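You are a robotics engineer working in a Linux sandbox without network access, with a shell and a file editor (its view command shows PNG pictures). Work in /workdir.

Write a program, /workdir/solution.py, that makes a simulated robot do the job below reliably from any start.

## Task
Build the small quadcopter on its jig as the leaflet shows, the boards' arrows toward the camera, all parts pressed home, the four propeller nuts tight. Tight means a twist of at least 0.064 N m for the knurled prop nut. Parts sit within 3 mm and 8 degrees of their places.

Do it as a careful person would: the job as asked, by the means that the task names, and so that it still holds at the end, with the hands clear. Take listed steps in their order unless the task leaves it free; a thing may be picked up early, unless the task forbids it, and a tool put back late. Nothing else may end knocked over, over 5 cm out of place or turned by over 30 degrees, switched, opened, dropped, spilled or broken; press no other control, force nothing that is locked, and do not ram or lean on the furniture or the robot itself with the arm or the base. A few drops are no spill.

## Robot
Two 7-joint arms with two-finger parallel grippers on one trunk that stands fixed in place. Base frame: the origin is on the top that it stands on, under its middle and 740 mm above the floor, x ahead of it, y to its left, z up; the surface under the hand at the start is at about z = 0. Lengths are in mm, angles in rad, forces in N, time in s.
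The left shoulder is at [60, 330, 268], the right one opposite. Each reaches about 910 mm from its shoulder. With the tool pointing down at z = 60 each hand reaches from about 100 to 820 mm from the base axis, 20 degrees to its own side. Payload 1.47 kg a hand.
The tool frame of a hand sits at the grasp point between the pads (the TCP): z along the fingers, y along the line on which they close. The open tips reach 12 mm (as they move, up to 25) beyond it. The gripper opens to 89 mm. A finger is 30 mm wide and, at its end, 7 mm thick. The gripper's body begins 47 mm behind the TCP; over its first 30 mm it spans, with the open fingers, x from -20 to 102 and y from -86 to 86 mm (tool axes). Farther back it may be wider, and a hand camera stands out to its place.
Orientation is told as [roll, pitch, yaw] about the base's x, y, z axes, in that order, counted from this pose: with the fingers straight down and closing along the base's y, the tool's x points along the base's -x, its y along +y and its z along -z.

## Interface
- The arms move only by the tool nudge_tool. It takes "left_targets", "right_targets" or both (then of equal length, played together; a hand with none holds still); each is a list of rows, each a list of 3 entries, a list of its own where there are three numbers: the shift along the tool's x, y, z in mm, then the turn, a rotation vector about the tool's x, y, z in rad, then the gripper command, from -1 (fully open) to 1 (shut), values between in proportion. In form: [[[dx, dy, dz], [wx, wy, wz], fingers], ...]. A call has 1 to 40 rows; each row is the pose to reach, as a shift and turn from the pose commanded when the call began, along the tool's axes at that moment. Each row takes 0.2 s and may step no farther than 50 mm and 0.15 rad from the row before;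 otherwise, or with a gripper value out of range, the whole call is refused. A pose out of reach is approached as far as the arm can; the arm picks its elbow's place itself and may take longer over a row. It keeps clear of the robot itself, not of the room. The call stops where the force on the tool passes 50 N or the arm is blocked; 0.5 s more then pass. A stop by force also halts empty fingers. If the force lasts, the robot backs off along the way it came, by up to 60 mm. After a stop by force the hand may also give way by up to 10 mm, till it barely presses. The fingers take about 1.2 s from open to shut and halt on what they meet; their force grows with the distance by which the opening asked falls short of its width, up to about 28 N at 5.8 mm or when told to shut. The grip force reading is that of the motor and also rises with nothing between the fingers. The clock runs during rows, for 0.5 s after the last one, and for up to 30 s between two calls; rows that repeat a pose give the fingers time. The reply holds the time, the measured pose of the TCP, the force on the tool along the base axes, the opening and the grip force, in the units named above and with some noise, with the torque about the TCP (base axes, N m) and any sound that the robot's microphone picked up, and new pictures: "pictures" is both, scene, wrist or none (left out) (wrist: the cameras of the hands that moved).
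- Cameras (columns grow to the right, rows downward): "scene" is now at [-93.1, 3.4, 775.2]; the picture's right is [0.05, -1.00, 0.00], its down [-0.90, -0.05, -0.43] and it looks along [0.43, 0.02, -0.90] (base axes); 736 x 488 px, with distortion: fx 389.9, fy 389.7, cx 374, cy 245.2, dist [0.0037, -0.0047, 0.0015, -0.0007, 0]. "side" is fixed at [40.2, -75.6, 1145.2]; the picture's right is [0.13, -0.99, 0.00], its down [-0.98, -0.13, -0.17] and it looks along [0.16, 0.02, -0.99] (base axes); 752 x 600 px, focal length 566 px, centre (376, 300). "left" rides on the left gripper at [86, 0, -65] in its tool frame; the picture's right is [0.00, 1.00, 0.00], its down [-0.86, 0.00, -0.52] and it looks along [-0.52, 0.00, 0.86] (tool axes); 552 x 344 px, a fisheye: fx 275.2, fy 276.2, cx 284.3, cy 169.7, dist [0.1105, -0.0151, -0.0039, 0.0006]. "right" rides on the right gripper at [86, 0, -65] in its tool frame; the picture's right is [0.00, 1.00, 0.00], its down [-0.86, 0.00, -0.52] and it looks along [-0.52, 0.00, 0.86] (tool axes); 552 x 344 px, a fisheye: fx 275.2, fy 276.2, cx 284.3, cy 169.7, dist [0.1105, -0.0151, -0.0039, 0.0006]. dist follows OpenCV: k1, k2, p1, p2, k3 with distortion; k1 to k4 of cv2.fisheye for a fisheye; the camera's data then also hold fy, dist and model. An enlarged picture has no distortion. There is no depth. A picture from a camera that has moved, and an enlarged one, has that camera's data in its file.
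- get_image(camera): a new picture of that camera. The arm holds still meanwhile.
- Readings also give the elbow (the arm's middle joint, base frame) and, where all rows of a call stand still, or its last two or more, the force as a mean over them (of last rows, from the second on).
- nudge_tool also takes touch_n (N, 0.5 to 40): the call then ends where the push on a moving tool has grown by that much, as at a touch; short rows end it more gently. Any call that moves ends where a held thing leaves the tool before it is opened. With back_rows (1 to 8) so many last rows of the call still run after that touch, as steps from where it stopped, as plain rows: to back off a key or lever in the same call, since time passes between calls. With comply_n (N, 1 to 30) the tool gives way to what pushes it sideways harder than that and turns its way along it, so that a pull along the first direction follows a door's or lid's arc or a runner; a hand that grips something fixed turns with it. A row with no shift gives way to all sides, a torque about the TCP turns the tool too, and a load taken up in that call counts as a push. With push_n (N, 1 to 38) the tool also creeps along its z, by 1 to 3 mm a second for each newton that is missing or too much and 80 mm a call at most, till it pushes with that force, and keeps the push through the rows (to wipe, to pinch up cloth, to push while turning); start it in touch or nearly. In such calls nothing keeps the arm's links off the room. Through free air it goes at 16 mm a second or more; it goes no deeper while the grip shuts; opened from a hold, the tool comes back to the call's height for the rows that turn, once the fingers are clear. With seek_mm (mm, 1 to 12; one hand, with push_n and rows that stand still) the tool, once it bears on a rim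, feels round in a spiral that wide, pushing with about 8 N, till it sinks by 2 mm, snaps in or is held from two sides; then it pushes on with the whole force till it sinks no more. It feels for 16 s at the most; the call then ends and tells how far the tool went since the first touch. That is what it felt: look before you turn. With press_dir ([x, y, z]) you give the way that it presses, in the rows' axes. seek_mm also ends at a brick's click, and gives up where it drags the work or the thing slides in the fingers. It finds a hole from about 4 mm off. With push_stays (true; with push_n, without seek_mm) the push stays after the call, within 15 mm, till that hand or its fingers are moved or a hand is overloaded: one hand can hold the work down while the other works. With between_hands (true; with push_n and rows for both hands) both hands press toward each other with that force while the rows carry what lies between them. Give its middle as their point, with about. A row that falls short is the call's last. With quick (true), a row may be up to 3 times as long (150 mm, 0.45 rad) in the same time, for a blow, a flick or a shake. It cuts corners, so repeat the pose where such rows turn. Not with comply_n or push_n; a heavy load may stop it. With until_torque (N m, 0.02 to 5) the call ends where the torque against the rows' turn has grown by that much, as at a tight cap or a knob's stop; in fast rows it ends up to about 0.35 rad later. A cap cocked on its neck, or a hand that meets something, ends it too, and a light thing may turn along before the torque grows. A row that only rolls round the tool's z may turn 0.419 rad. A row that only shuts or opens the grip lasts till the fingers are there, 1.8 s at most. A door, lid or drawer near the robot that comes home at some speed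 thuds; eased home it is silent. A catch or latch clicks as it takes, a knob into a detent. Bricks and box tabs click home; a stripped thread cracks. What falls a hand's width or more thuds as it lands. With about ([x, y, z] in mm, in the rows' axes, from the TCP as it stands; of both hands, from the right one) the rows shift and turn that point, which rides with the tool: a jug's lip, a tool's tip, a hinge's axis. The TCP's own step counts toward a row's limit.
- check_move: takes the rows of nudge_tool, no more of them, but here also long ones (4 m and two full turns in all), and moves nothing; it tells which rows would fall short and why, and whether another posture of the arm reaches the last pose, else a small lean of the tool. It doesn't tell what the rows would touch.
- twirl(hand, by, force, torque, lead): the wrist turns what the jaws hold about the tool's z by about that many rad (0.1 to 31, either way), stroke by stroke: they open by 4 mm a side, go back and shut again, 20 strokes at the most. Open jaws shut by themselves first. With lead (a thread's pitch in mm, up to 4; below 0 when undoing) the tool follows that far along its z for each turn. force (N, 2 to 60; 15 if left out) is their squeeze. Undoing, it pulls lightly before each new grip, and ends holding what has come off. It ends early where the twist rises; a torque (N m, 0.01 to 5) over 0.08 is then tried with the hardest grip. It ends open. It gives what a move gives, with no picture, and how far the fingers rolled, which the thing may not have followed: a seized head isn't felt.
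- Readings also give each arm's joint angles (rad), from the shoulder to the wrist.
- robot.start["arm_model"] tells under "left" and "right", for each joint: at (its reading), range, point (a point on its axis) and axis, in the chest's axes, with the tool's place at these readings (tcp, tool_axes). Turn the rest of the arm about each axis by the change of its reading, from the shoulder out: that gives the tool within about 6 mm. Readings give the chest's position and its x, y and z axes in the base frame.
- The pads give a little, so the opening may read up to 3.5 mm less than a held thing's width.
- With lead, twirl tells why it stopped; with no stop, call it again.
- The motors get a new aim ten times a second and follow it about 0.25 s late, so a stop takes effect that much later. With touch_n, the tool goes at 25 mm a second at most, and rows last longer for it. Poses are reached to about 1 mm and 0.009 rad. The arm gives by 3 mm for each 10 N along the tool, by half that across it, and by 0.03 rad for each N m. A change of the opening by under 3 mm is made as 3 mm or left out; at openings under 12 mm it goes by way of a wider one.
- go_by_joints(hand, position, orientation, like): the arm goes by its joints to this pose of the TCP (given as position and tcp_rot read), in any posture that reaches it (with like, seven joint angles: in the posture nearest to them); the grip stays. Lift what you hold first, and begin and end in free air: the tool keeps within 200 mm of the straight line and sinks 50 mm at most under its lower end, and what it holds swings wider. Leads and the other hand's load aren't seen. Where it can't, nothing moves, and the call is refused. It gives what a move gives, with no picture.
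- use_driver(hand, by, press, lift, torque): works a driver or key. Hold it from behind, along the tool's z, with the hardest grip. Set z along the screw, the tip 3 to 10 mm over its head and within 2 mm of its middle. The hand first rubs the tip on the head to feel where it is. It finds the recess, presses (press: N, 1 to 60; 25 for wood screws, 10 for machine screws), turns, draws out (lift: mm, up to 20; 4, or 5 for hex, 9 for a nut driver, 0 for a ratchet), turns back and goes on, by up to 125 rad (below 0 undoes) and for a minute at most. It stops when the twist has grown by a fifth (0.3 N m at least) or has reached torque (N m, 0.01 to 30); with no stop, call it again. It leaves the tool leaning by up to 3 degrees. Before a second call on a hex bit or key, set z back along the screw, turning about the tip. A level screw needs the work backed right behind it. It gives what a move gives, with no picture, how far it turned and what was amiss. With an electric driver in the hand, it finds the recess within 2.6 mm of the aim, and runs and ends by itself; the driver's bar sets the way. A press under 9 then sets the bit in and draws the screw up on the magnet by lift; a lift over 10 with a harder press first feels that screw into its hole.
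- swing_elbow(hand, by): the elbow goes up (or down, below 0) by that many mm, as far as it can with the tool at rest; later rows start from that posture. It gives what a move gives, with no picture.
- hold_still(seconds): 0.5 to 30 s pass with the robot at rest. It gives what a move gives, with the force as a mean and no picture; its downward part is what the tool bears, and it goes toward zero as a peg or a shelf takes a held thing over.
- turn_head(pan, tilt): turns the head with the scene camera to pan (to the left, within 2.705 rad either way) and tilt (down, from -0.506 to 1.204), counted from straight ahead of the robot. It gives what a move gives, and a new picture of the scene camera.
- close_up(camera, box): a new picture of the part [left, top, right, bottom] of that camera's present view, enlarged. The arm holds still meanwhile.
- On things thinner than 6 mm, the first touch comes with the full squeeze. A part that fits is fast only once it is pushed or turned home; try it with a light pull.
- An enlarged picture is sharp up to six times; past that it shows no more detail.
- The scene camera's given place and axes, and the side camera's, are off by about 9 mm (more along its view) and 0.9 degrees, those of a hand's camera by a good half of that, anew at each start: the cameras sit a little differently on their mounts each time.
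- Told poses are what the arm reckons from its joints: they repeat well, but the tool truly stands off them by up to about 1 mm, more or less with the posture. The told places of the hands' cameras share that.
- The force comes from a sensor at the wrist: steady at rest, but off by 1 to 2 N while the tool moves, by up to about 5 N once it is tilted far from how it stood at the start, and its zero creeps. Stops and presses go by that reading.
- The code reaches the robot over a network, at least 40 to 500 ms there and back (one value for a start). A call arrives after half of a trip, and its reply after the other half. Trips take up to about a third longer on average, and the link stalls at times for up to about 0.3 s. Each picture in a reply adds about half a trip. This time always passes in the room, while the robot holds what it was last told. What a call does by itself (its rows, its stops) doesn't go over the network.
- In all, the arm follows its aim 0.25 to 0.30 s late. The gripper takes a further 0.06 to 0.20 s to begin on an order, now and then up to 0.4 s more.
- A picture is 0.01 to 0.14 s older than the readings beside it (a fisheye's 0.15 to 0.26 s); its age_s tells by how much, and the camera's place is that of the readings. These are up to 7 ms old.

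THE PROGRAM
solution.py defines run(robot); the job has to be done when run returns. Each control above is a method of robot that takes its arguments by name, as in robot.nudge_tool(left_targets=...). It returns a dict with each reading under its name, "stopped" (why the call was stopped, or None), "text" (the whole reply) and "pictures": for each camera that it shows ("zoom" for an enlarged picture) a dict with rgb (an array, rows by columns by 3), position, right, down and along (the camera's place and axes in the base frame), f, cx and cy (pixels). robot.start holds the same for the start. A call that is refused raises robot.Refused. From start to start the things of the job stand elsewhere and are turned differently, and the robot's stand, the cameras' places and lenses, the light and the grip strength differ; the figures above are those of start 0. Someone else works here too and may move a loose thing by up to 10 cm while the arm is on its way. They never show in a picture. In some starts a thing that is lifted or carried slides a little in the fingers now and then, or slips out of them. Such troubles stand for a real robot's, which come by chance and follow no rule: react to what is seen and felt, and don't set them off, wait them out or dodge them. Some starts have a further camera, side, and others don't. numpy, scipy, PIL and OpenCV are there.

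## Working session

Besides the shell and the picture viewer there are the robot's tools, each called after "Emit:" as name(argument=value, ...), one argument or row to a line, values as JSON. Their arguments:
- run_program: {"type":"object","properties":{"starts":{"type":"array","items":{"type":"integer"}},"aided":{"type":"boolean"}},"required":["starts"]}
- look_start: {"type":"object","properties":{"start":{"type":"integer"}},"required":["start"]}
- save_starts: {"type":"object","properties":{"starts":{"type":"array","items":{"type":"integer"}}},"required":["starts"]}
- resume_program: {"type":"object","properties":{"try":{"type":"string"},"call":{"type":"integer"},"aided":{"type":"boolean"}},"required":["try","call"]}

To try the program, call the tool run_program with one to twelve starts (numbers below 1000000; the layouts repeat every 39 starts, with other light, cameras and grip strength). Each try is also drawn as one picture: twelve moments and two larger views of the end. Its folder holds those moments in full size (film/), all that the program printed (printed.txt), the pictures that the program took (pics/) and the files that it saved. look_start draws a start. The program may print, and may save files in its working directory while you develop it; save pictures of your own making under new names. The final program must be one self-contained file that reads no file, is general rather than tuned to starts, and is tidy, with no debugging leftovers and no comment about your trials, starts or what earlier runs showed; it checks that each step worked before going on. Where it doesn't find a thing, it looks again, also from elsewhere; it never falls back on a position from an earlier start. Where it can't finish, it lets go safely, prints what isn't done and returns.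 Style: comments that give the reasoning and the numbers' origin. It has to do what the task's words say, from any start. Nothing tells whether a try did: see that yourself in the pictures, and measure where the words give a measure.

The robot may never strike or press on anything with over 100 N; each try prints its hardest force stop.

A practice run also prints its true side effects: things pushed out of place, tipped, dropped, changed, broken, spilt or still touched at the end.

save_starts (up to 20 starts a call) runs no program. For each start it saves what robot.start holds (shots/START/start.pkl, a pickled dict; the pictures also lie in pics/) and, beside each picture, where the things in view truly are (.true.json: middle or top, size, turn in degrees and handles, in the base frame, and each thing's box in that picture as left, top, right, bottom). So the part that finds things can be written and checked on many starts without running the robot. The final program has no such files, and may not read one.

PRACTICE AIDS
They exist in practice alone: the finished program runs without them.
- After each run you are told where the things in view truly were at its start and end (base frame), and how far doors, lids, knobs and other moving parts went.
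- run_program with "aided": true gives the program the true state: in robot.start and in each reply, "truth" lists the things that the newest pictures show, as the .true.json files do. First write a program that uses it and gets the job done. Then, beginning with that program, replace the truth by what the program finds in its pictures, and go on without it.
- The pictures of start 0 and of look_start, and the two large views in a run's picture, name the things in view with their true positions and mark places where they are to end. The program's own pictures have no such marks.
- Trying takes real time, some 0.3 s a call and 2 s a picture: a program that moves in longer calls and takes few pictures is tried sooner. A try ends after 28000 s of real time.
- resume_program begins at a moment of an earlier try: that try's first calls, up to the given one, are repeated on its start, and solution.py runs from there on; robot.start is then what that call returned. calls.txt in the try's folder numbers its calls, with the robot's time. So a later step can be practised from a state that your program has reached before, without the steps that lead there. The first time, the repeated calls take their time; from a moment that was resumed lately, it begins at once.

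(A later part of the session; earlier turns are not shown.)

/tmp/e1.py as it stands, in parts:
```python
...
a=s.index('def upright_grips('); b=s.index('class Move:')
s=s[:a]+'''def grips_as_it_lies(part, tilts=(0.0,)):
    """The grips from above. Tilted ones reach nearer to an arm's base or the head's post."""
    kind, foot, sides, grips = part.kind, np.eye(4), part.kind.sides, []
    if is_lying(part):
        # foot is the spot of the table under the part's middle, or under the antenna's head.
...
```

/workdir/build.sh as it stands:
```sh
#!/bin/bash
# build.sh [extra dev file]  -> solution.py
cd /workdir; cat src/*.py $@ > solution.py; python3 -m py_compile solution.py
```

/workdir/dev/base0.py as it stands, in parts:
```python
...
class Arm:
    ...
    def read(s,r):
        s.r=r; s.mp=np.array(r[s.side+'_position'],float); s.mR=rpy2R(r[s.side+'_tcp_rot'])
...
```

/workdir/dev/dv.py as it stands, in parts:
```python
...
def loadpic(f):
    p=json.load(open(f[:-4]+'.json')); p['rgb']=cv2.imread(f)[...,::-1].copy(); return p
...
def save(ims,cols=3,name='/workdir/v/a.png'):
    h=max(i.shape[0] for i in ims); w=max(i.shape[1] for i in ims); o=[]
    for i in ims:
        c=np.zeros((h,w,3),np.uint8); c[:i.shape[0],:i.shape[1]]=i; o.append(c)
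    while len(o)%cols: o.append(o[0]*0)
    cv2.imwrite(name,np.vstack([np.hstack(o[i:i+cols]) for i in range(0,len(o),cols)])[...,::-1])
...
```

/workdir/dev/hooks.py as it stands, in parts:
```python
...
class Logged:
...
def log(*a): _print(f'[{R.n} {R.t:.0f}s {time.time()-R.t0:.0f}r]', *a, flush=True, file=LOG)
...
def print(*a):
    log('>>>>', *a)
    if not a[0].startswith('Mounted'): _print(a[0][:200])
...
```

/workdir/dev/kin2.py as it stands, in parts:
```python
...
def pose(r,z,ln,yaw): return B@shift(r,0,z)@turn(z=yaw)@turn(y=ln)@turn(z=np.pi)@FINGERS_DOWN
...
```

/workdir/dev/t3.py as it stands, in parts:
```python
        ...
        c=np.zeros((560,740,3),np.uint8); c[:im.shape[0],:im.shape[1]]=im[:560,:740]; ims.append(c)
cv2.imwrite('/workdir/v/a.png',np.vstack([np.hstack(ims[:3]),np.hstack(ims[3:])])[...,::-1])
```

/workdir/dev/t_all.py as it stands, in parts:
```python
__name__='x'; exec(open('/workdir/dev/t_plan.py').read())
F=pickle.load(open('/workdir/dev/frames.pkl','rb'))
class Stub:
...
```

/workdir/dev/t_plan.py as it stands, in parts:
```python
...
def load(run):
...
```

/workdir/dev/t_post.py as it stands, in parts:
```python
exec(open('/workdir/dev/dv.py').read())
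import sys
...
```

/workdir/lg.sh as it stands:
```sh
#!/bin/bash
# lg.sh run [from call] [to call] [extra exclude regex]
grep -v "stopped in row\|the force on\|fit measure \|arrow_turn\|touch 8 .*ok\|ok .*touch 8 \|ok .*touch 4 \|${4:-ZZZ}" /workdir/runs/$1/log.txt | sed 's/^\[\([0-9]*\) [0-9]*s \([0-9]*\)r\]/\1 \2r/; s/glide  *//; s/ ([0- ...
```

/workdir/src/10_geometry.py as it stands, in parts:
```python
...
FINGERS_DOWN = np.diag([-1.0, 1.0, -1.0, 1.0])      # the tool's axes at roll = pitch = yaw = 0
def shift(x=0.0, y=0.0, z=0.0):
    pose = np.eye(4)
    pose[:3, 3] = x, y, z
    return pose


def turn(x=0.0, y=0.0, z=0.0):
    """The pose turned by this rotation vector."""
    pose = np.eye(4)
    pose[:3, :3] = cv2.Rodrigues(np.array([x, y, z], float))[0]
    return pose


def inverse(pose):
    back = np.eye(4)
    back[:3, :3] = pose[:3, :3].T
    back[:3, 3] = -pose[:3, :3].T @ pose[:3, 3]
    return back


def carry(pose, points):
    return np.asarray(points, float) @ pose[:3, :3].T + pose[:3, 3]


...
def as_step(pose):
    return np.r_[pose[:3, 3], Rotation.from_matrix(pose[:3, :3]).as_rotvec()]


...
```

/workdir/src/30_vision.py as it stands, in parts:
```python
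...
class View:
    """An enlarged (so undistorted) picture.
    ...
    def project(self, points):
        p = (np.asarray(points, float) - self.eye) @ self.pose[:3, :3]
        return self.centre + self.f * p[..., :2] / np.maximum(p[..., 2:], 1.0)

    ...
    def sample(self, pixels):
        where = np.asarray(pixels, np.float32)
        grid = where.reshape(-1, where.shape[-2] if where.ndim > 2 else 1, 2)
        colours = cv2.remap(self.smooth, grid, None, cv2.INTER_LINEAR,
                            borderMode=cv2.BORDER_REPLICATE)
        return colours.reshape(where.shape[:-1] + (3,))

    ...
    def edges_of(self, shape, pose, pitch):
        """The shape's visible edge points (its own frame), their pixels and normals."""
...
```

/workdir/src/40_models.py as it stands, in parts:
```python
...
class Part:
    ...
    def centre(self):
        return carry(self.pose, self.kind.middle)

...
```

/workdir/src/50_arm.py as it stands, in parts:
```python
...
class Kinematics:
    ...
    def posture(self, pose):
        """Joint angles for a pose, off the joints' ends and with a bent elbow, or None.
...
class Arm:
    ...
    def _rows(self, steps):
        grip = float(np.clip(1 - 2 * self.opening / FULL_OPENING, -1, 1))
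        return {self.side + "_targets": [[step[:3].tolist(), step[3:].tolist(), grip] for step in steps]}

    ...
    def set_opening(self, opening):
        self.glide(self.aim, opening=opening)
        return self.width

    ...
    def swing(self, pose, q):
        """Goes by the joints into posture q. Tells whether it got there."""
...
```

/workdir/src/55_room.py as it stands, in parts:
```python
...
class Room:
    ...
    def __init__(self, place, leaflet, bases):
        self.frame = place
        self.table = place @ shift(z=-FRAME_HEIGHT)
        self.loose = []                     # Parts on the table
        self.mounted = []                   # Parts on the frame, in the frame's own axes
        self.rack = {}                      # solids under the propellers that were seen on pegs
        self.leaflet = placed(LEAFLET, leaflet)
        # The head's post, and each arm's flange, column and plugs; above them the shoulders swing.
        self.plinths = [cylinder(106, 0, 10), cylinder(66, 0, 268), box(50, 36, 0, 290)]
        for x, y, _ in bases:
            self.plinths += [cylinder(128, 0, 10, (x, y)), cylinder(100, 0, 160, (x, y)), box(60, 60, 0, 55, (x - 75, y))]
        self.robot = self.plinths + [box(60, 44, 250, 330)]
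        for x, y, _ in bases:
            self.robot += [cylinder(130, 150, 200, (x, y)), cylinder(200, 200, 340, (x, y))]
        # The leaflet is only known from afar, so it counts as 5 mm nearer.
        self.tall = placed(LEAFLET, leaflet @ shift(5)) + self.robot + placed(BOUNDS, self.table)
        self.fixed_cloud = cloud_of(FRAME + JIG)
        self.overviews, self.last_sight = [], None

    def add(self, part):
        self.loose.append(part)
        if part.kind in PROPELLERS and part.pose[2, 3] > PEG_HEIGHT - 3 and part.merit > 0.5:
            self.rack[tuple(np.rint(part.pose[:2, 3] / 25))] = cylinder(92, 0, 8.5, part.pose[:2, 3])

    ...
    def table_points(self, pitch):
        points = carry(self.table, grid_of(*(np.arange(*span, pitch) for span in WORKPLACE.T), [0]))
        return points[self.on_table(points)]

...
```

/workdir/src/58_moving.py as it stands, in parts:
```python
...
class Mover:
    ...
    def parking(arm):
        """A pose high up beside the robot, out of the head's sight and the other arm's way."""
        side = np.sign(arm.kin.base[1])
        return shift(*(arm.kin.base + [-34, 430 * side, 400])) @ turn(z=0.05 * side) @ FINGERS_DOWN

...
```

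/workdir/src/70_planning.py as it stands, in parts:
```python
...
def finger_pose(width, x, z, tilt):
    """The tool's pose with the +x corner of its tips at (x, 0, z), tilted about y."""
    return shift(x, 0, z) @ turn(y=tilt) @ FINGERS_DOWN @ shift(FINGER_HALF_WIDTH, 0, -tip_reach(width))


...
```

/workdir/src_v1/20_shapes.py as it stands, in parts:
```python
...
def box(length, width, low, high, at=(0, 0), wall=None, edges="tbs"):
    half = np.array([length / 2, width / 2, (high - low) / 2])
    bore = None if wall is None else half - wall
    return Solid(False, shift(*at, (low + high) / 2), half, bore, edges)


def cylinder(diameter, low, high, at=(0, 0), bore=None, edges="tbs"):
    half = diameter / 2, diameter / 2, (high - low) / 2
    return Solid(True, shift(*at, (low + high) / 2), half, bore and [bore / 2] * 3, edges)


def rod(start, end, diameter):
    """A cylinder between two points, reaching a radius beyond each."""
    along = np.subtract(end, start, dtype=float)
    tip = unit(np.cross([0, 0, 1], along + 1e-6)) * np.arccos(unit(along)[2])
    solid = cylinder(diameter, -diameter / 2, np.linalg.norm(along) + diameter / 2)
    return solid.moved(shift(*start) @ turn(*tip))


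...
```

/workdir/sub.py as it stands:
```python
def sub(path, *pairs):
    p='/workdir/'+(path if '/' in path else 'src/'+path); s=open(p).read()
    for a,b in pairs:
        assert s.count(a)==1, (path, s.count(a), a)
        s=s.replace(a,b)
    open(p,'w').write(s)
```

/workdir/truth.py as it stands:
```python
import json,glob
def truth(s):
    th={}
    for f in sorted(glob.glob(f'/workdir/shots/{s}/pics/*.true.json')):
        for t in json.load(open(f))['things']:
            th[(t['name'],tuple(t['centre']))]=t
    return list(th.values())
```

```bash
cd /workdir; cat > /tmp/e.py <<'E'
from sub import sub
sub('55_room.py',
("""        # The head's post, and each arm's flange, column and plugs; above them the shoulders swing.
        self.plinths = [cylinder(106, 0, 10), cylinder(66, 0, 268), box(50, 36, 0, 290)]
""","""        # The head's post: pedestal, neck, bracket and pole. Each arm's flange, column and plugs.
        self.plinths = [cylinder(102, 0, 62), cylinder(66, 62, 94), box(194, 50, 93, 120, (-21, 0)),
                        cylinder(72, 90, 128, (-84, 0)), rod((0, 0, 120), (-140, 0, 650), 32)]
"""),
("""        self.robot = self.plinths + [box(60, 44, 250, 330)]
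""","""        # Above the columns the shoulders swing.
        self.robot = list(self.plinths)
"""))
E
python /tmp/e.py; cat > dev/exp9.py <<'E'

def run(robot):
    global R
    R = Logged(robot); mover = Mover(R); seen = set()
    for arm in mover.arms: arm.swing(mover.parking(arm), arm.kin.posture(mover.parking(arm)))
    arm = mover.arms[1]
    def ok(g):
        t = robot.check_move(**arm._rows([as_step(inverse(arm.aim) @ g)]))['text']
        key = ''.join(c for c in t if c.isalpha())
        if key not in seen: seen.add(key); log(t)
        return 'no clear posture' not in t
    def least(centre, az, tilt, mis, flip, lo, hi):
        def g(r): return shift(*centre) @ turn(z=az) @ shift(r) @ turn(z=mis + np.pi) @ finger_pose(38, 5 / np.tan(2 * tilt) if tilt else 16, 1.2, -tilt if False else tilt) @ turn(z=flip)
        def h(r):
            p = g(r); q = shift(*centre) @ turn(z=az) @ shift(r) @ turn(z=mis) @ finger_pose(38, 5 / np.tan(2 * tilt) if tilt else 16, 1.2, tilt) @ turn(z=flip)
            out = np.array([np.cos(az), np.sin(az), 0])
            return p if p[:3, 2] @ out < q[:3, 2] @ out else q
        if not ok(h(hi)): return 'xx', h(hi)
        for _ in range(4):
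            m = (lo + hi) / 2
            if ok(h(m)): hi = m
            else: lo = m
        own = next((r for r in range(60, 220, 4) if arm.kin.posture(h(r)) is not None), 0)
        return f'{hi:.0f}/{own}', h(hi)
    if START == 39:
        for flip in (0, np.pi):
            for mis in (0, 0.4, 0.8):
                res = [least(arm.kin.base, 0.3, t, mis, flip, 76, 172) for t in (0.2, 0.35, 0.5, 0.65, 0.8, 1.0)]
                log('BASE flip', flip, 'mis', mis, 'cam z', round(res[2][1][2, 0], 2), [r[0] for r in res])
    else:
        for az in (-0.0, -0.6, -1.3):
            for flip, mis in ((0, 0), (0, 0.8), (np.pi, 0), (np.pi, 0.8)):
                res = [least((0, 0, 0), az, t, mis, flip, 60, 172) for t in (0, 0.35, 0.65, 1.0)]
                log('POST az', az, 'flip', flip, 'mis', mis, 'cam z', round(res[2][1][2, 0], 2), [r[0] for r in res])
E
./build.sh dev/hooks.py dev/exp9.py
```

```text
(no output)
```

Emit:
run_program(
  starts=[39,40],
)

```text
start 39: the program ran to its end; ended at 58 s after 182 calls; force stops 0; side effects: none; picture: runs/017_start39/film.png
truly, at the start (base frame, mm): speed control board middle [58.0, -86.0, 5.0], turned -132.0 degrees; flight control board middle [64.0, -219.0, 5.0], turned 56.0 degrees; video board middle [180.0, -185.0, 5.0], turned 27.0 degrees; orange propeller middle [368.0, -204.0, 20.0], turned 7.0 degrees; teal propeller middle [381.0, -303.0, 20.0], turned 7.0 degrees; orange propeller middle [387.0, -353.0, 20.0], turned 7.0 degrees; teal propeller middle [374.0, -254.0, 20.0], turned 7.0 degrees; camera middle [274.0, 144.0, 11.0], turned 113.0 degrees; receiver middle [205.0, -15.0, 6.0], turned -14.0 degrees; battery deck middle [573.0, 241.0, 7.0], turned 2.0 degrees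; small battery middle [391.0, -121.0, 12.0], turned 172.0 degrees; antenna middle [417.0, -432.0, 12.0], turned -65.0 degrees; propeller guard middle [174.0, 170.0, 15.0], turned -81.0 degrees; knurled prop nut middle [197.0, 43.0, 7.0], turned -115.0 degrees; propeller guard middle [288.0, 374.0, 15.0], turned 131.0 degrees; knurled prop nut middle [273.0, -215.0, 7.0], turned -170.0 degrees
truly, at the end (base frame, mm): speed control board middle [58.0, -86.0, 5.0], turned -132.0 degrees; flight control board middle [64.0, -219.0, 5.0], turned 56.0 degrees; video board middle [180.0, -185.0, 5.0], turned 27.0 degrees; orange propeller middle [368.0, -204.0, 20.0], turned 7.0 degrees; teal propeller middle [381.0, -303.0, 20.0], turned 7.0 degrees; orange propeller middle [387.0, -353.0, 20.0], turned 7.0 degrees; teal propeller middle [374.0, -254.0, 20.0], turned 7.0 degrees; camera middle [274.0, 144.0, 11.0], turned 113.0 degrees; receiver middle [205.0, -15.0, 6.0], turned -14.0 degrees; battery deck middle [573.0, 241.0, 7.0], turned 2.0 degrees; small battery middle [391.0, -121.0, 12.0], turned 172.0 degrees; antenna middle [417.0, -432.0, 12.0], turned -65.0 degrees; propeller guard middle [174.0, 170.0, 15.0], turned -81.0 degrees; knurled prop nut middle [197.0, 43.0, 7.0], turned -115.0 degrees; propeller guard middle [288.0, 374.0, 15.0], turned 131.0 degrees; knurled prop nut middle [273.0, -215.0, 7.0], turned -170.0 degrees

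start 40: the program ran to its end; ended at 70 s after 198 calls; force stops 0; side effects: none; picture: runs/017_start40/film.png
truly, at the start (base frame, mm): speed control board middle [206.0, 122.0, 5.0], turned -85.0 degrees; flight control board middle [154.0, -7.0, 5.0], turned 55.0 degrees; video board middle [205.0, 338.0, 5.0], turned -75.0 degrees; orange propeller middle [453.0, 69.0, 20.0], turned 0.0 degrees; teal propeller middle [454.0, -31.0, 20.0], turned 0.0 degrees; orange propeller middle [454.0, -81.0, 20.0], turned 0.0 degrees; teal propeller middle [453.0, 19.0, 20.0], turned 0.0 degrees; camera middle [100.0, 65.0, 11.0], turned 38.0 degrees; receiver middle [129.0, 107.0, 6.0], turned -178.0 degrees; battery deck middle [597.0, 502.0, 7.0], turned -7.0 degrees; small battery middle [528.0, 172.0, 12.0], turned 167.0 degrees; antenna middle [241.0, -132.0, 7.0], turned 76.0 degrees; propeller guard middle [359.0, 472.0, 15.0], turned 155.0 degrees; knurled prop nut middle [262.0, -55.0, 7.0], turned 142.0 degrees; propeller guard middle [279.0, 609.0, 15.0], turned -75.0 degrees; knurled prop nut middle [308.0, 61.0, 7.0], turned -87.0 degrees
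truly, at the end (base frame, mm): speed control board middle [206.0, 122.0, 5.0], turned -85.0 degrees; flight control board middle [154.0, -7.0, 5.0], turned 55.0 degrees; video board middle [205.0, 338.0, 5.0], turned -75.0 degrees; orange propeller middle [453.0, 69.0, 20.0], turned 0.0 degrees; teal propeller middle [454.0, -31.0, 20.0], turned 0.0 degrees; orange propeller middle [454.0, -81.0, 20.0], turned 0.0 degrees; teal propeller middle [453.0, 19.0, 20.0], turned 0.0 degrees; camera middle [100.0, 65.0, 11.0], turned 38.0 degrees; receiver middle [129.0, 107.0, 6.0], turned -178.0 degrees; battery deck middle [597.0, 502.0, 7.0], turned -7.0 degrees; small battery middle [528.0, 172.0, 12.0], turned 167.0 degrees; antenna middle [241.0, -132.0, 7.0], turned 76.0 degrees; propeller guard middle [359.0, 472.0, 15.0], turned 155.0 degrees; knurled prop nut middle [262.0, -55.0, 7.0], turned 142.0 degrees; propeller guard middle [279.0, 609.0, 15.0], turned -75.0 degrees; knurled prop nut middle [308.0, 61.0, 7.0], turned -87.0 degrees
```

```bash
cd /workdir; cut -c1-420 runs/017_start39/log.txt; cut -c1-420 runs/017_start40/log.txt
```

```text
[2 11s 13r] right hand would fall short: row 1 (row 1: the arm would meet the robot's body; short by 132.0 mm and 0.087 rad; another posture of the arm reaches the last pose)
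[2 11s 14r] right hand would fall short: row 1 (row 1: the arm would meet the robot's body; short by 212.0 mm and 0.14 rad; no clear posture reaches the last pose from here; it does with the tool turned by [-0.454, 0.244, 0.07] rad about the base axes)
[2 11s 15r] right hand would fall short: row 1 (row 1: joint 4, 7 at its end (1 is at the shoulder); short by 138.0 mm and 0.087 rad; no clear posture reaches the last pose from here; it does with the tool turned by [-0.07, 0.244, 0.0] rad about the base axes)
[2 11s 16r] right hand would fall short: row 1 (row 1: joint 4, 7 at its end (1 is at the shoulder); short by 134.0 mm and 0.087 rad; another posture of the arm reaches the last pose)
[2 11s 24r] every row is in reach
[2 11s 45r] BASE flip 0 mis 0 cam z 0.48 ['160/0', '148/0', '130/0', '106/0', '88/0', '82/0']
[2 11s 79r] BASE flip 0 mis 0.4 cam z 0.48 ['160/0', '148/0', '130/0', '112/0', '100/0', '94/0']
[2 11s 84r] right hand would fall short: row 1 (row 1: the arm would meet the robot's body; short by 221.0 mm and 0.436 rad; no clear posture reaches the last pose from here)
[2 11s 122r] BASE flip 0 mis 0.8 cam z 0.48 ['124/168', '124/140', '124/212', '124/0', '124/0', '118/0']
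[2 11s 167r] BASE flip 3.141592653589793 mis 0 cam z -0.48 ['112/152', '100/116', '88/80', '88/60', '88/60', '82/60']
[2 11s 212r] BASE flip 3.141592653589793 mis 0.4 cam z -0.48 ['112/152', '106/120', '106/80', '100/60', '100/60', '94/60']
[2 11s 247r] right hand would fall short: row 1 (row 1: joint 2, 4 at its end (1 is at the shoulder); short by 290.0 mm and 0.995 rad; no clear posture reaches the last pose from here)
[2 11s 253r] BASE flip 3.141592653589793 mis 0.8 cam z -0.48 ['124/160', '124/128', '124/92', '124/60', '124/60', '118/60']
[2 8s 8r] right hand would fall short: row 1 (row 1: the arm would meet the robot's body; short by 521.0 mm and 0.035 rad; another posture of the arm reaches the last pose)
[2 8s 9r] right hand would fall short: row 1 (row 1: the arm would meet the robot's body; short by 521.0 mm and 0.035 rad; no clear posture reaches the last pose from here; it does with the tool turned by [-0.192, 0.192, 0.0] rad about the base axes)
[2 8s 31r] POST az -0.0 flip 0 mis 0 cam z 0.61 ['130/60', '88/60', '67/60', '67/60']
[2 8s 35r] right hand would fall short: row 1 (row 1: the arm would meet the robot's body; short by 522.0 mm and 0.524 rad; no clear posture reaches the last pose from here)
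[2 8s 62r] POST az -0.0 flip 0 mis 0.8 cam z 0.61 ['95/60', '102/60', '102/60', '95/0']
[2 8s 89r] POST az -0.0 flip 3.141592653589793 mis 0 cam z -0.61 ['74/60', '67/60', '67/60', '67/60']
[2 8s 118r] POST az -0.0 flip 3.141592653589793 mis 0.8 cam z -0.61 ['95/60', '102/60', '102/60', '95/60']
[2 8s 151r] POST az -0.6 flip 0 mis 0 cam z 0.61 ['137/60', '88/60', '67/60', '67/0']
[2 8s 190r] POST az -0.6 flip 0 mis 0.8 cam z 0.61 ['95/60', '102/60', '102/60', '88/0']
[2 8s 224r] POST az -0.6 flip 3.141592653589793 mis 0 cam z -0.61 ['74/60', '67/60', '67/60', '67/60']
[2 8s 256r] POST az -0.6 flip 3.141592653589793 mis 0.8 cam z -0.61 ['95/60', '102/60', '102/60', '95/60']
[2 8s 264r] POST az -1.3 flip 0 mis 0 cam z 0.61 ['130/60', 'xx', 'xx', 'xx']
[2 8s 276r] POST az -1.3 flip 0 mis 0.8 cam z 0.61 ['95/60', '102/60', 'xx', 'xx']
[2 8s 281r] POST az -1.3 flip 3.141592653589793 mis 0 cam z -0.61 ['xx', 'xx', 'xx', 'xx']
[2 8s 297r] POST az -1.3 flip 3.141592653589793 mis 0.8 cam z -0.61 ['95/60', '102/60', 'xx', 'xx']
```

```bash
cd /workdir; W=200 ./lg.sh 016_start51 0 130 "is_allowed" | head -70
```

```text
22 75r hand_eye (array([ 3.04, 0.82, -2.2 , 0.36, -0.78, -0.13]), array([293.91, -36.38, 21.4 ]), np.float64(167.19))
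22 75r fit survey 0.82 [ 3.63 -1.5 -2.45 -0.99 0.33 1.21] 
22 85r take_in_scene ante[197,-187,7]54 batt[428,-128,11]85 came[276,-194,10]78 deck[506,184,7]89 flig[21,-415,4]50 guar[385,171,15]72 guar[215,137,15]62 guar[370,305,15]60 guar[257,261,15]53 nut[156,
22 85r ==== step 0 speed control board at x 0, y 0 of the frame
25 105r REFUSED go_by_joints it found no way there; nothing moved
25 105r swing FAILED to [ -96.16 -120.89 190. ] at [225.1 -11.9 189.9]
25 106r REFUSED go_by_joints it found no way there; nothing moved
25 106r swing FAILED to [ -96.16 -120.89 260. ] at [225.1 -11.9 189.9]
26 108r REFUSED go_by_joints it found no way there; nothing moved
26 108r swing FAILED to [ -96.16 -120.89 135. ] at [225.6 -12.3 260.5]
26 108r >>>> Trying another view: the left hand did not get through.
30 123r look_round left [ -8. -209. 4.] spee[-6,-211,4]78 rece[120,-189,6]79
46 137r next_move left spee[-7,-210,4]78 cost 41.3 w 38 margin 5.0 lean 0.35->0.35 goal [497.99 314.89 0. ] TABLE
50 144r fit pick 0.97 [ 0.14 0.17 0.19 -0.03 -0.08 0.02] colour 1.00
54 153r pick width 37.9 force 27.4
60 183r fit measure_grip 0.81 [-0.11 0.25 -0.23 0.03 -1.68 -0.07] colour 0.89
62 189r stop touch 2.5 off [ 0.64 -0.26 2.01] F [-0.1, 0.3, 0.1] w 37.9 sq 27.7
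68 200r look_round left [498. 315. 4.] deck[506,184,7]89 guar[370,305,15]60 nut[603,224,7]39 spee[498,316,5]76
83 235r next_move left spee[498,315,5]76 cost 13.4 w 38 margin 5.0 lean 0.50->0.50 goal [144.54 79.6 0. ] TABLE
87 241r fit pick 0.98 [ 0.64 -0.06 0.2 0.05 0.03 0.02] colour 1.00
91 248r pick width 37.9 force 27.5
95 262r fit measure_grip 0.87 [ 0.22 0.42 0.03 0.02 -0.08 -0.11] colour 0.73
97 268r stop touch 2.5 off [ 0.83 -0.57 1.52] F [0.2, 0.6, 0.2] w 37.9 sq 28.1
104 280r look_round left [145. 80. 4.] spee[146,80,5]73 guar[215,137,15]44
113 285r next_move left spee[146,79,4]73 cost 6.3 w 38 margin 5.0 lean 0.00->0.00 goal [293.91 -36.38 23.8 ] seat
117 290r fit pick 0.98 [-0.26 0.11 0.07 0.03 -0.01 0. ] colour 1.00
121 299r pick width 37.9 force 28.1
125 312r fit measure_grip 0.80 [-0.06 -0.3 -0. -0.03 -1.77 0.13] colour 0.98
125 312r fit align 0.96 [ 0.14 0.15 0.56 -0. 0.02 0.02] 
127 325r stop touch 14 off [-0.03 -0.2 11.85] F [-0.5, 0.2, 1.1] w 37.9 sq 28.1
130 331r fit height_on_seat 0.93 [ 0.27 -0.41 -0.17 0.11 0.24 0.12] colour 0.89
130 331r ==== step 1 flight control board at x 0, y 0 of the frame
```

View /workdir/runs/016_start51/pics/004_scene.png

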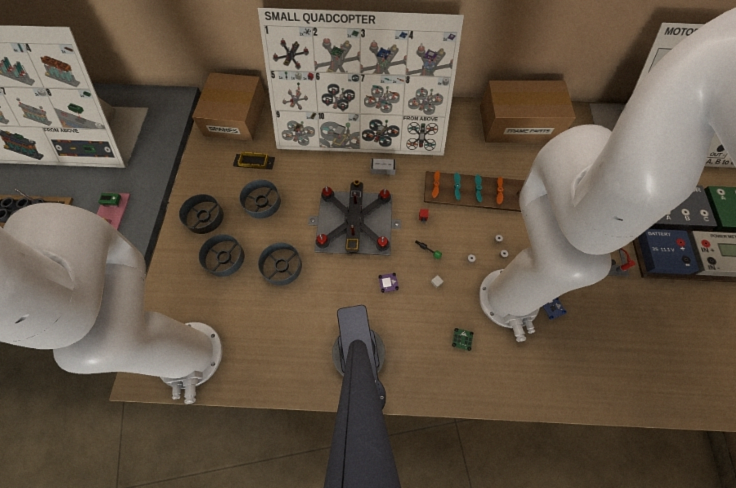

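```bash
cd /workdir; cat > dev/exp9.py <<'E'

def run(robot):
    global R
    R = Logged(robot); mover = Mover(R); seen = set()
    for arm in mover.arms: arm.swing(mover.parking(arm), arm.kin.posture(mover.parking(arm)))
    def ok(g):
        t = robot.check_move(**arm._rows([as_step(inverse(arm.aim) @ g)]))['text']
        return 'no clear posture' not in t
    def least(centre, az, tilt, mis, lo, hi, z=26):
        def h(r): return shift(*centre) @ turn(z=az) @ shift(r, 0, z) @ turn(z=mis) @ turn(y=tilt) @ FINGERS_DOWN @ turn(z=np.pi)
        if not ok(h(hi)): return 'xx'
        for _ in range(5):
            m = (lo + hi) / 2
            if ok(h(m)): hi = m
            else: lo = m
        return f'{hi:.0f}'
    for opening in (89, 25):
        if START == 39:
            arm = mover.arms[1]; arm.set_opening(opening)
            log('OWN', opening, [least(arm.kin.base, 0.3, 0.6, mis, 70, 166) for mis in (0, 0.3, 0.6, 0.9, 1.2)])
            log('OWN z80', opening, [least(arm.kin.base, 0.3, 0.6, mis, 70, 166, 80) for mis in (0, 0.6)])
            log('POST', opening, [least((0, 0, 0), -0.6, 0, mis, 50, 178) for mis in (0, 0.3, 0.6, 0.9, 1.2, 1.57)])
        else:
            arm = mover.arms[0]; arm.set_opening(opening)
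            log('OTHER', opening, [least(mover.arms[1].kin.base, 1.0, 0, mis, 70, 198) for mis in (0, 0.3, 0.6, 0.9, 1.2, 1.57)])
            log('OTHER t.4', opening, [least(mover.arms[1].kin.base, 1.0, 0.4, mis, 70, 198) for mis in (0, 0.3, 0.6, 0.9, 1.2, 1.57)])
E
./build.sh dev/hooks.py dev/exp9.py
```

```text
(no output)
```

Emit:
run_program(
  starts=[39,40],
)

```text
start 39: the program ran to its end; ended at 51 s after 160 calls; force stops 0; side effects: none; picture: runs/018_start39/film.png
truly, at the start (base frame, mm): speed control board middle [58.0, -86.0, 5.0], turned -132.0 degrees; flight control board middle [64.0, -219.0, 5.0], turned 56.0 degrees; video board middle [180.0, -185.0, 5.0], turned 27.0 degrees; orange propeller middle [368.0, -204.0, 20.0], turned 7.0 degrees; teal propeller middle [381.0, -303.0, 20.0], turned 7.0 degrees; orange propeller middle [387.0, -353.0, 20.0], turned 7.0 degrees; teal propeller middle [374.0, -254.0, 20.0], turned 7.0 degrees; camera middle [274.0, 144.0, 11.0], turned 113.0 degrees; receiver middle [205.0, -15.0, 6.0], turned -14.0 degrees; battery deck middle [573.0, 241.0, 7.0], turned 2.0 degrees; small battery middle [391.0, -121.0, 12.0], turned 172.0 degrees; antenna middle [417.0, -432.0, 12.0], turned -65.0 degrees; propeller guard middle [174.0, 170.0, 15.0], turned -81.0 degrees; knurled prop nut middle [197.0, 43.0, 7.0], turned -115.0 degrees; propeller guard middle [288.0, 374.0, 15.0], turned 131.0 degrees; knurled prop nut middle [273.0, -215.0, 7.0], turned -170.0 degrees
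truly, at the end (base frame, mm): speed control board middle [58.0, -86.0, 5.0], turned -132.0 degrees; flight control board middle [64.0, -219.0, 5.0], turned 56.0 degrees; video board middle [180.0, -185.0, 5.0], turned 27.0 degrees; orange propeller middle [368.0, -204.0, 20.0], turned 7.0 degrees; teal propeller middle [381.0, -303.0, 20.0], turned 7.0 degrees; orange propeller middle [387.0, -353.0, 20.0], turned 7.0 degrees; teal propeller middle [374.0, -254.0, 20.0], turned 7.0 degrees; camera middle [274.0, 144.0, 11.0], turned 113.0 degrees; receiver middle [205.0, -15.0, 6.0], turned -14.0 degrees; battery deck middle [573.0, 241.0, 7.0], turned 2.0 degrees; small battery middle [391.0, -121.0, 12.0], turned 172.0 degrees; antenna middle [417.0, -432.0, 12.0], turned -65.0 degrees; propeller guard middle [174.0, 170.0, 15.0], turned -81.0 degrees; knurled prop nut middle [197.0, 43.0, 7.0], turned -115.0 degrees; propeller guard middle [288.0, 374.0, 15.0], turned 131.0 degrees; knurled prop nut middle [273.0, -215.0, 7.0], turned -170.0 degrees

start 40: the program ran to its end; ended at 57 s after 148 calls; force stops 0; side effects: none; picture: runs/018_start40/film.png
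truly, at the start (base frame, mm): speed control board middle [206.0, 122.0, 5.0], turned -85.0 degrees; flight control board middle [154.0, -7.0, 5.0], turned 55.0 degrees; video board middle [205.0, 338.0, 5.0], turned -75.0 degrees; orange propeller middle [453.0, 69.0, 20.0], turned 0.0 degrees; teal propeller middle [454.0, -31.0, 20.0], turned 0.0 degrees; orange propeller middle [454.0, -81.0, 20.0], turned 0.0 degrees; teal propeller middle [453.0, 19.0, 20.0], turned 0.0 degrees; camera middle [100.0, 65.0, 11.0], turned 38.0 degrees; receiver middle [129.0, 107.0, 6.0], turned -178.0 degrees; battery deck middle [597.0, 502.0, 7.0], turned -7.0 degrees; small battery middle [528.0, 172.0, 12.0], turned 167.0 degrees; antenna middle [241.0, -132.0, 7.0], turned 76.0 degrees; propeller guard middle [359.0, 472.0, 15.0], turned 155.0 degrees; knurled prop nut middle [262.0, -55.0, 7.0], turned 142.0 degrees; propeller guard middle [279.0, 609.0, 15.0], turned -75.0 degrees; knurled prop nut middle [308.0, 61.0, 7.0], turned -87.0 degrees
truly, at the end (base frame, mm): speed control board middle [206.0, 122.0, 5.0], turned -85.0 degrees; flight control board middle [154.0, -7.0, 5.0], turned 55.0 degrees; video board middle [205.0, 338.0, 5.0], turned -75.0 degrees; orange propeller middle [453.0, 69.0, 20.0], turned 0.0 degrees; teal propeller middle [454.0, -31.0, 20.0], turned 0.0 degrees; orange propeller middle [454.0, -81.0, 20.0], turned 0.0 degrees; teal propeller middle [453.0, 19.0, 20.0], turned 0.0 degrees; camera middle [100.0, 65.0, 11.0], turned 38.0 degrees; receiver middle [129.0, 107.0, 6.0], turned -178.0 degrees; battery deck middle [597.0, 502.0, 7.0], turned -7.0 degrees; small battery middle [528.0, 172.0, 12.0], turned 167.0 degrees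; antenna middle [241.0, -132.0, 7.0], turned 76.0 degrees; propeller guard middle [359.0, 472.0, 15.0], turned 155.0 degrees; knurled prop nut middle [262.0, -55.0, 7.0], turned 142.0 degrees; propeller guard middle [279.0, 609.0, 15.0], turned -75.0 degrees; knurled prop nut middle [308.0, 61.0, 7.0], turned -87.0 degrees
```

```bash
cd /workdir; cut -c1-420 runs/018_start39/log.txt; cut -c1-420 runs/018_start40/log.txt
```

```text
[3 12s 50r] OWN 89 ['85', '94', '112', '127', '136']
[3 12s 63r] OWN z80 89 ['91', '118']
[3 12s 111r] POST 89 ['74', '78', '86', '102', '110', '122']
[4 32s 144r] OWN 25 ['97', '100', '106', '109', '121']
[4 32s 159r] OWN z80 25 ['112', '118']
[4 32s 206r] POST 25 ['74', '78', '82', '86', '90', '98']
[3 10s 83r] OTHER 89 ['122', '122', '122', '122', '146', '162']
[3 10s 138r] OTHER t.4 89 ['86', '86', '98', '118', '126', '154']
[4 35s 202r] OTHER 25 ['122', '122', '122', '118', '134', '142']
[4 35s 252r] OTHER t.4 25 ['90', '90', '94', '98', '114', '138']
```

```bash
cd /workdir; export OMP_NUM_THREADS=1 OPENBLAS_NUM_THREADS=1; cat > dev/t_unex.py <<'E'
__name__='x'; exec(open('/workdir/dev/t_plan.py').read())
ims=[]
for run in sys.argv[1:]:
    job=load(run); room=job.mover.room; im=np.full((360,520,3),255,np.uint8)
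    P_=lambda p:(int(260-(p[1]-room.frame[1,3]+50)/2.2),int(150-(p[0]-room.frame[0,3])/2.2))
    for p in room.table_points(12): cv2.circle(im,P_(p),1,(220,220,220),-1)
    for p in job.lookout.unexplored: cv2.circle(im,P_(p),2,(0,0,255),-1)
    for p in room.loose: cv2.circle(im,P_(p.centre()),int(p.kind.radius/2.2),(0,150,0) if p.merit>.55 else (200,150,0),1)
    for c in ((0,0),(60,330),(60,-330)): cv2.circle(im,P_(c),25,(0,0,0),1)
    cv2.putText(im,run+f' {len(job.lookout.unexplored)}',(5,15),0,.5,(0,0,0)); ims.append(im)
cv2.imwrite('/workdir/v/a.png',np.vstack([np.hstack(ims[i:i+2]) for i in range(0,len(ims),2)]))
E
python dev/t_unex.py 016_start51 016_start53 014_start39 014_start40 014_start41 014_start45
```

```text
(no output)
```

View /workdir/v/a.png

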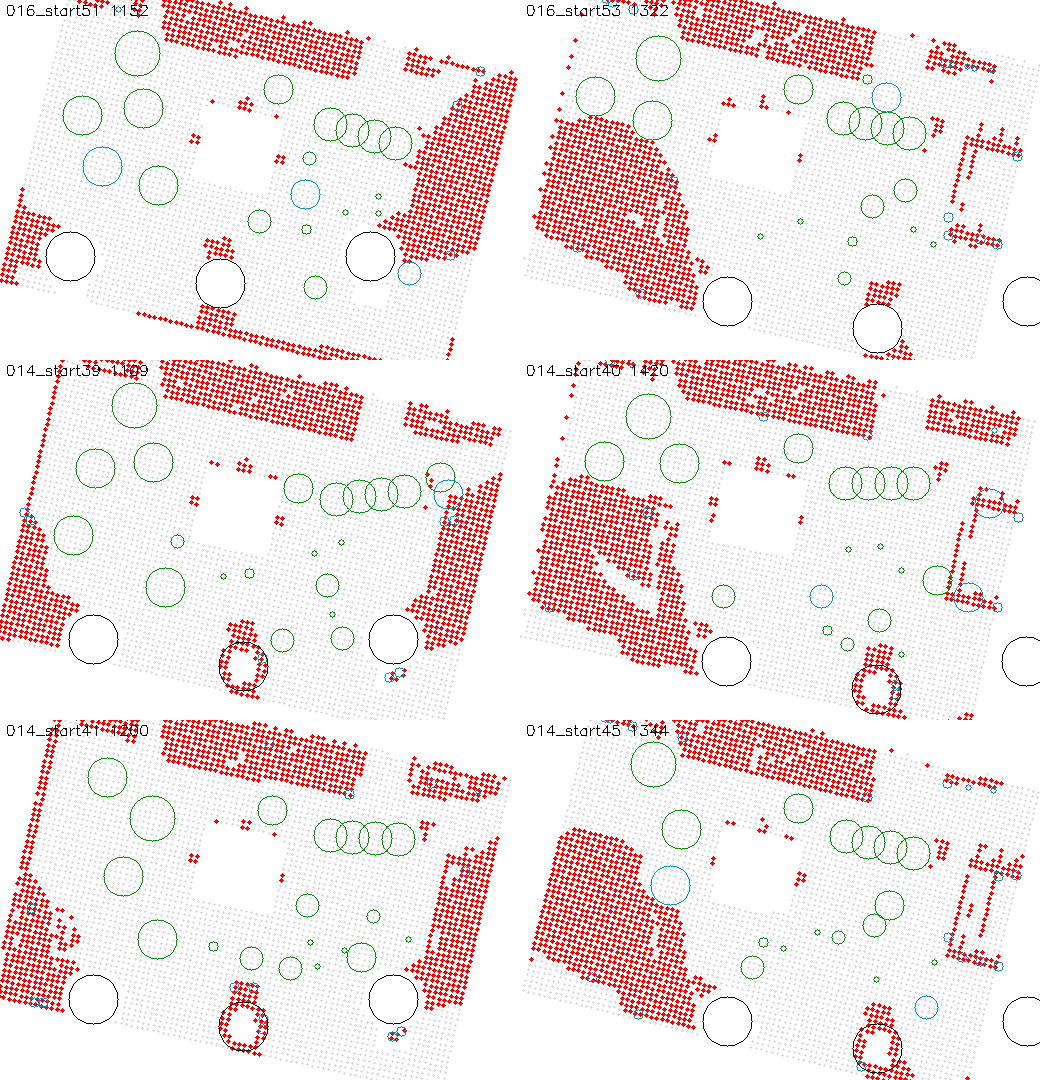

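```bash
cd /workdir; export OMP_NUM_THREADS=1 OPENBLAS_NUM_THREADS=1; cat > /tmp/t.py <<'E'
exec(open('/workdir/dev/dv.py').read())
from truth import truth
F=pickle.load(open('/workdir/dev/frames.pkl','rb')); ims=[]
for s in range(39):
    f=F[s]
    if f[0,0]>0: f=f@turn(z=np.pi)
    o=[(t['name'][:9],np.rint(carry(inverse(f),np.array(t['centre'],float))[:2]).astype(int).tolist()) for t in truth(s)]
    o=[x for x in o if x[1][0]<-185]
    if o: print(s,o,end='; ')
    if s%2==1 or s in (0,):
        v=View(loadpic(f'/workdir/shots/{s}/pics/000_scene.png'))
        X,Y=np.meshgrid(np.arange(-420,-90,2.),np.arange(-560,620,2.),indexing='ij')
        im=v.sample(v.project(carry(f,np.stack([X,Y,0*X-21.4],-1)))); im=np.clip(im*110/im.mean(),0,255).astype(np.uint8).copy()
        cv2.line(im,(0,(420-225)//2),(589,(420-225)//2),(0,255,255),1); cv2.putText(im,str(s),(5,15),0,.5,(255,255,0))
        ims.append(im)
save(ims[:16],2)
E
PYTHONPATH=/workdir python /tmp/t.py
```

```text
Traceback (most recent call last):
  File "/tmp/t.py", line 1, in <module>
    exec(open('/workdir/dev/dv.py').read())
    ~~~~^^^^^^^^^^^^^^^^^^^^^^^^^^^^^^^^^^^
  File "<string>", line 2, in <module>
  File "/workdir/src/10_geometry.py", line 6, in <module>
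    import cv2
ModuleNotFoundError: No module named 'cv2'
```

View /workdir/v/a.png

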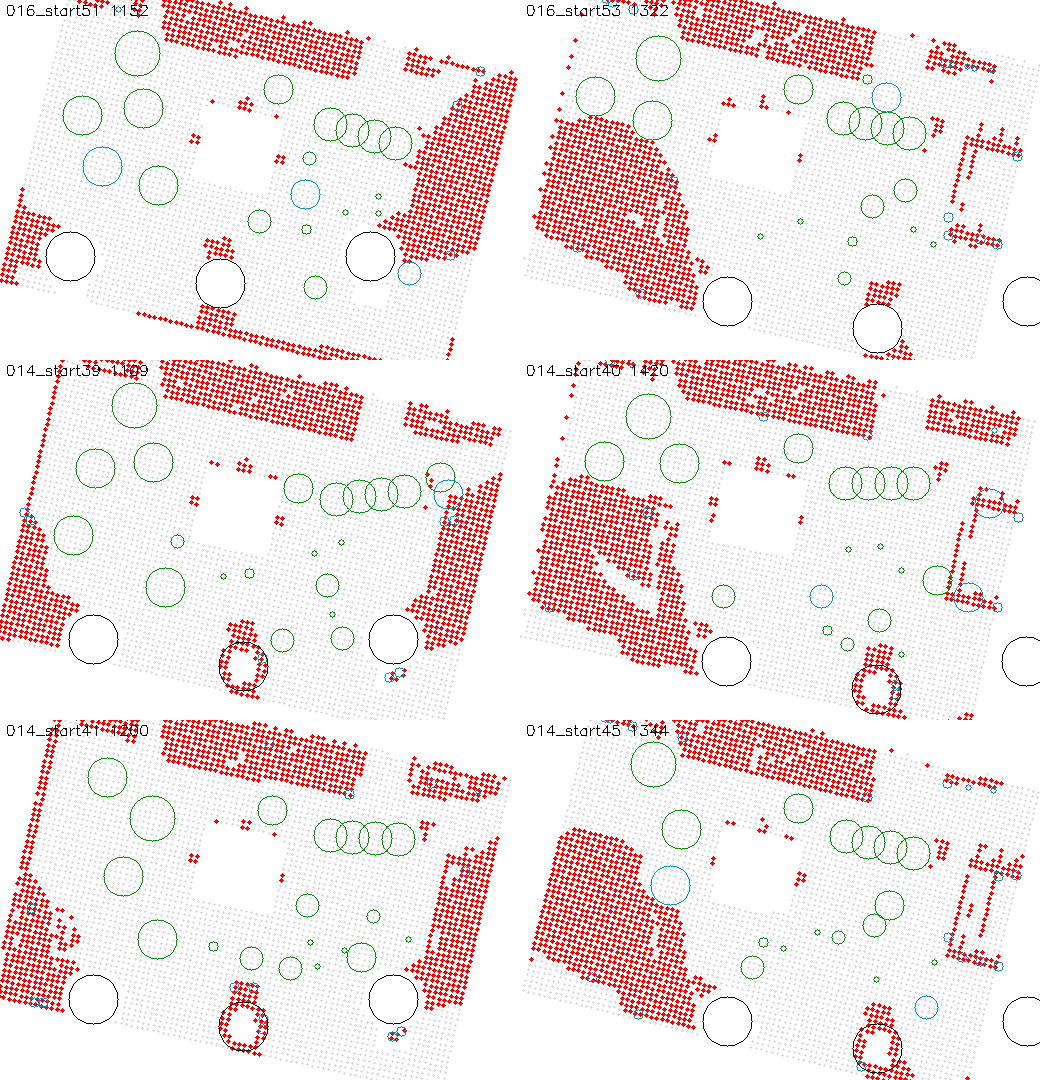

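```bash
cd /workdir; export OMP_NUM_THREADS=1 OPENBLAS_NUM_THREADS=1; cp /tmp/t.py ./t_tmp.py; python t_tmp.py; rm t_tmp.py
```

```text
8 [('battery d', [-198, -280]), ('knurled p', [-193, 348])]; 9 [('battery d', [-193, -277])]; 20 [('knurled p', [-205, 458])]; 26 [('camera', [-255, 266]), ('knurled p', [-212, 424])]; 29 [('knurled p', [-202, 427])]; 31 [('battery d', [-191, -265])]; 33 [('antenna', [-207, 413])]; 38 [('antenna', [-234, 280])]; 
```

View /workdir/v/a.png

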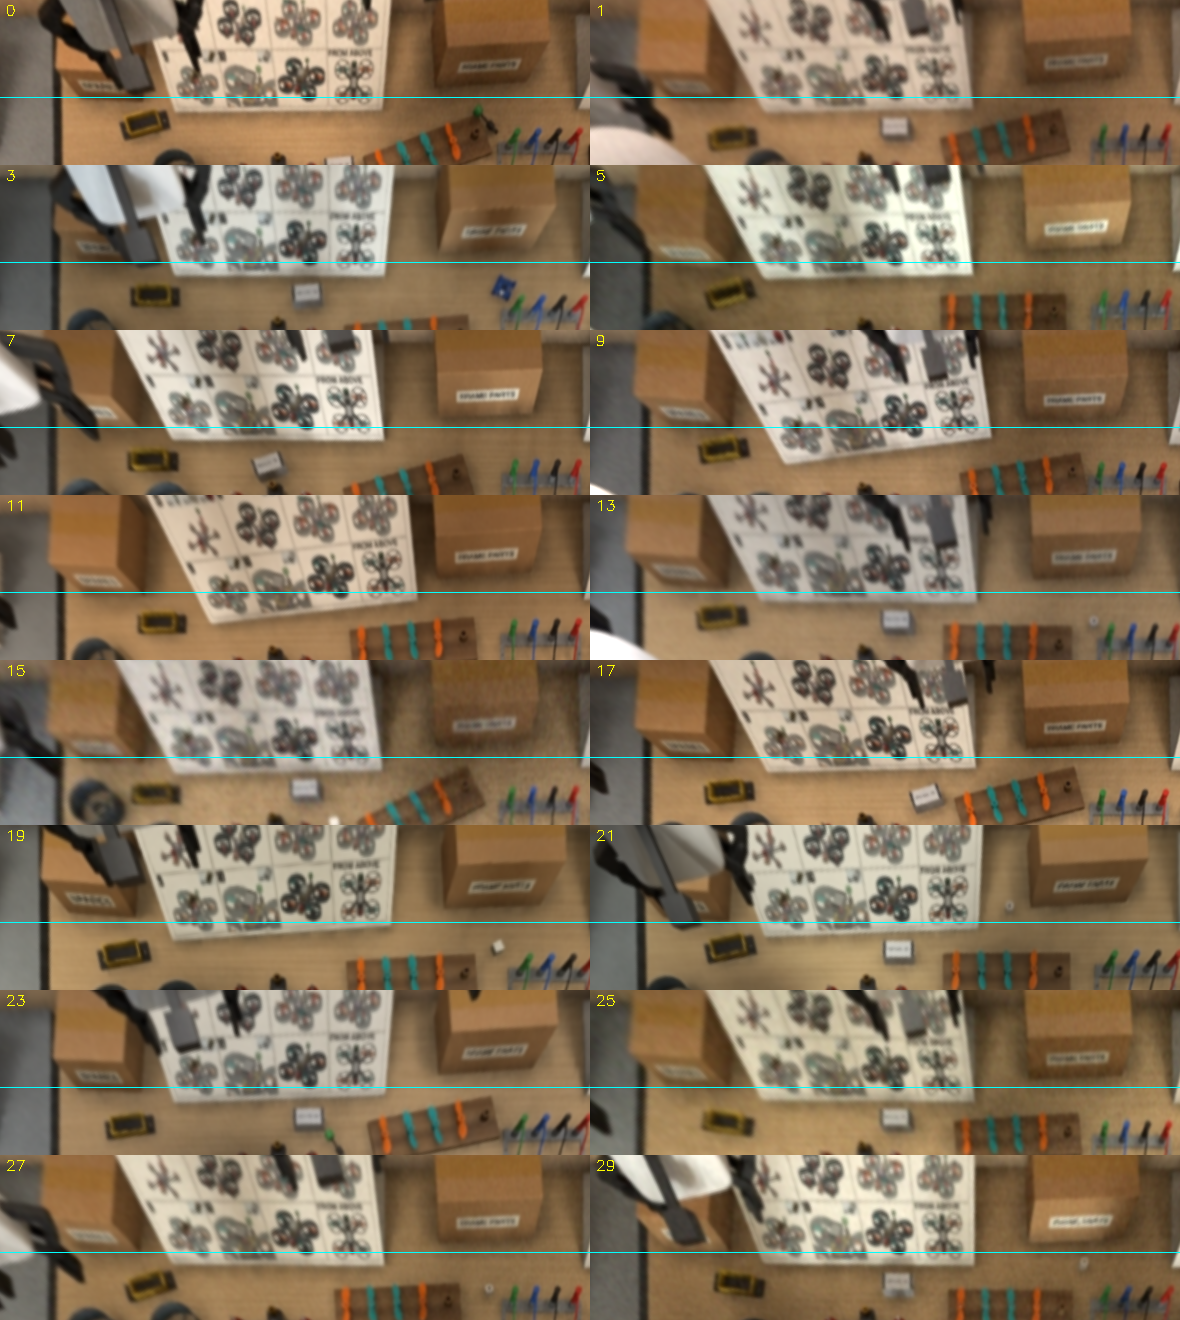

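```bash
cd /workdir; export OMP_NUM_THREADS=1 OPENBLAS_NUM_THREADS=1; cat > dev/t_box.py <<'E'
__name__='x'; exec(open('/workdir/dev/t_plan.py').read())
import json
def loadpic(f):
    p=json.load(open(f[:-4]+'.json')); p['rgb']=cv2.imread(f)[...,::-1].copy(); return p
B=eval(sys.argv[1]); ims=[]
for run in ('016_start51','016_start53','014_start41'):
    job=load(run); room=job.mover.room
    vs=[View(loadpic(f),job.lookout.scene_correction) for f in sorted(glob.glob(f'/workdir/runs/{run}/pics/0[01]*_zoom.png'))[1:10]]
    for b in B:
        c=carry(room.table,b.pose[:3,3]); v=min(vs,key=lambda v:np.linalg.norm(v.project(c)-v.size/2))
        im=np.clip(v.rgb*120/v.rgb.mean(),0,255).astype(np.uint8)
        for u,w in v.edges_of([b],room.table,4)[1]: cv2.circle(im,(int(u),int(w)),1,(0,255,255),-1)
        u,w=v.project(c).astype(int); im=cv2.copyMakeBorder(im,200,200,200,200,cv2.BORDER_CONSTANT); ims.append(im[w+30:w+370,u:u+400])
n=len(B)
cv2.imwrite('/workdir/v/a.png',np.vstack([np.hstack(ims[i:i+n]) for i in range(0,len(ims),n)])[...,::-1])
E
python dev/t_box.py "[box(120,140,0,80,(-288,-345)),box(120,180,0,80,(-312,410)),box(250,170,0,45,(-55,530))]"
```

```text
(no output)
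```

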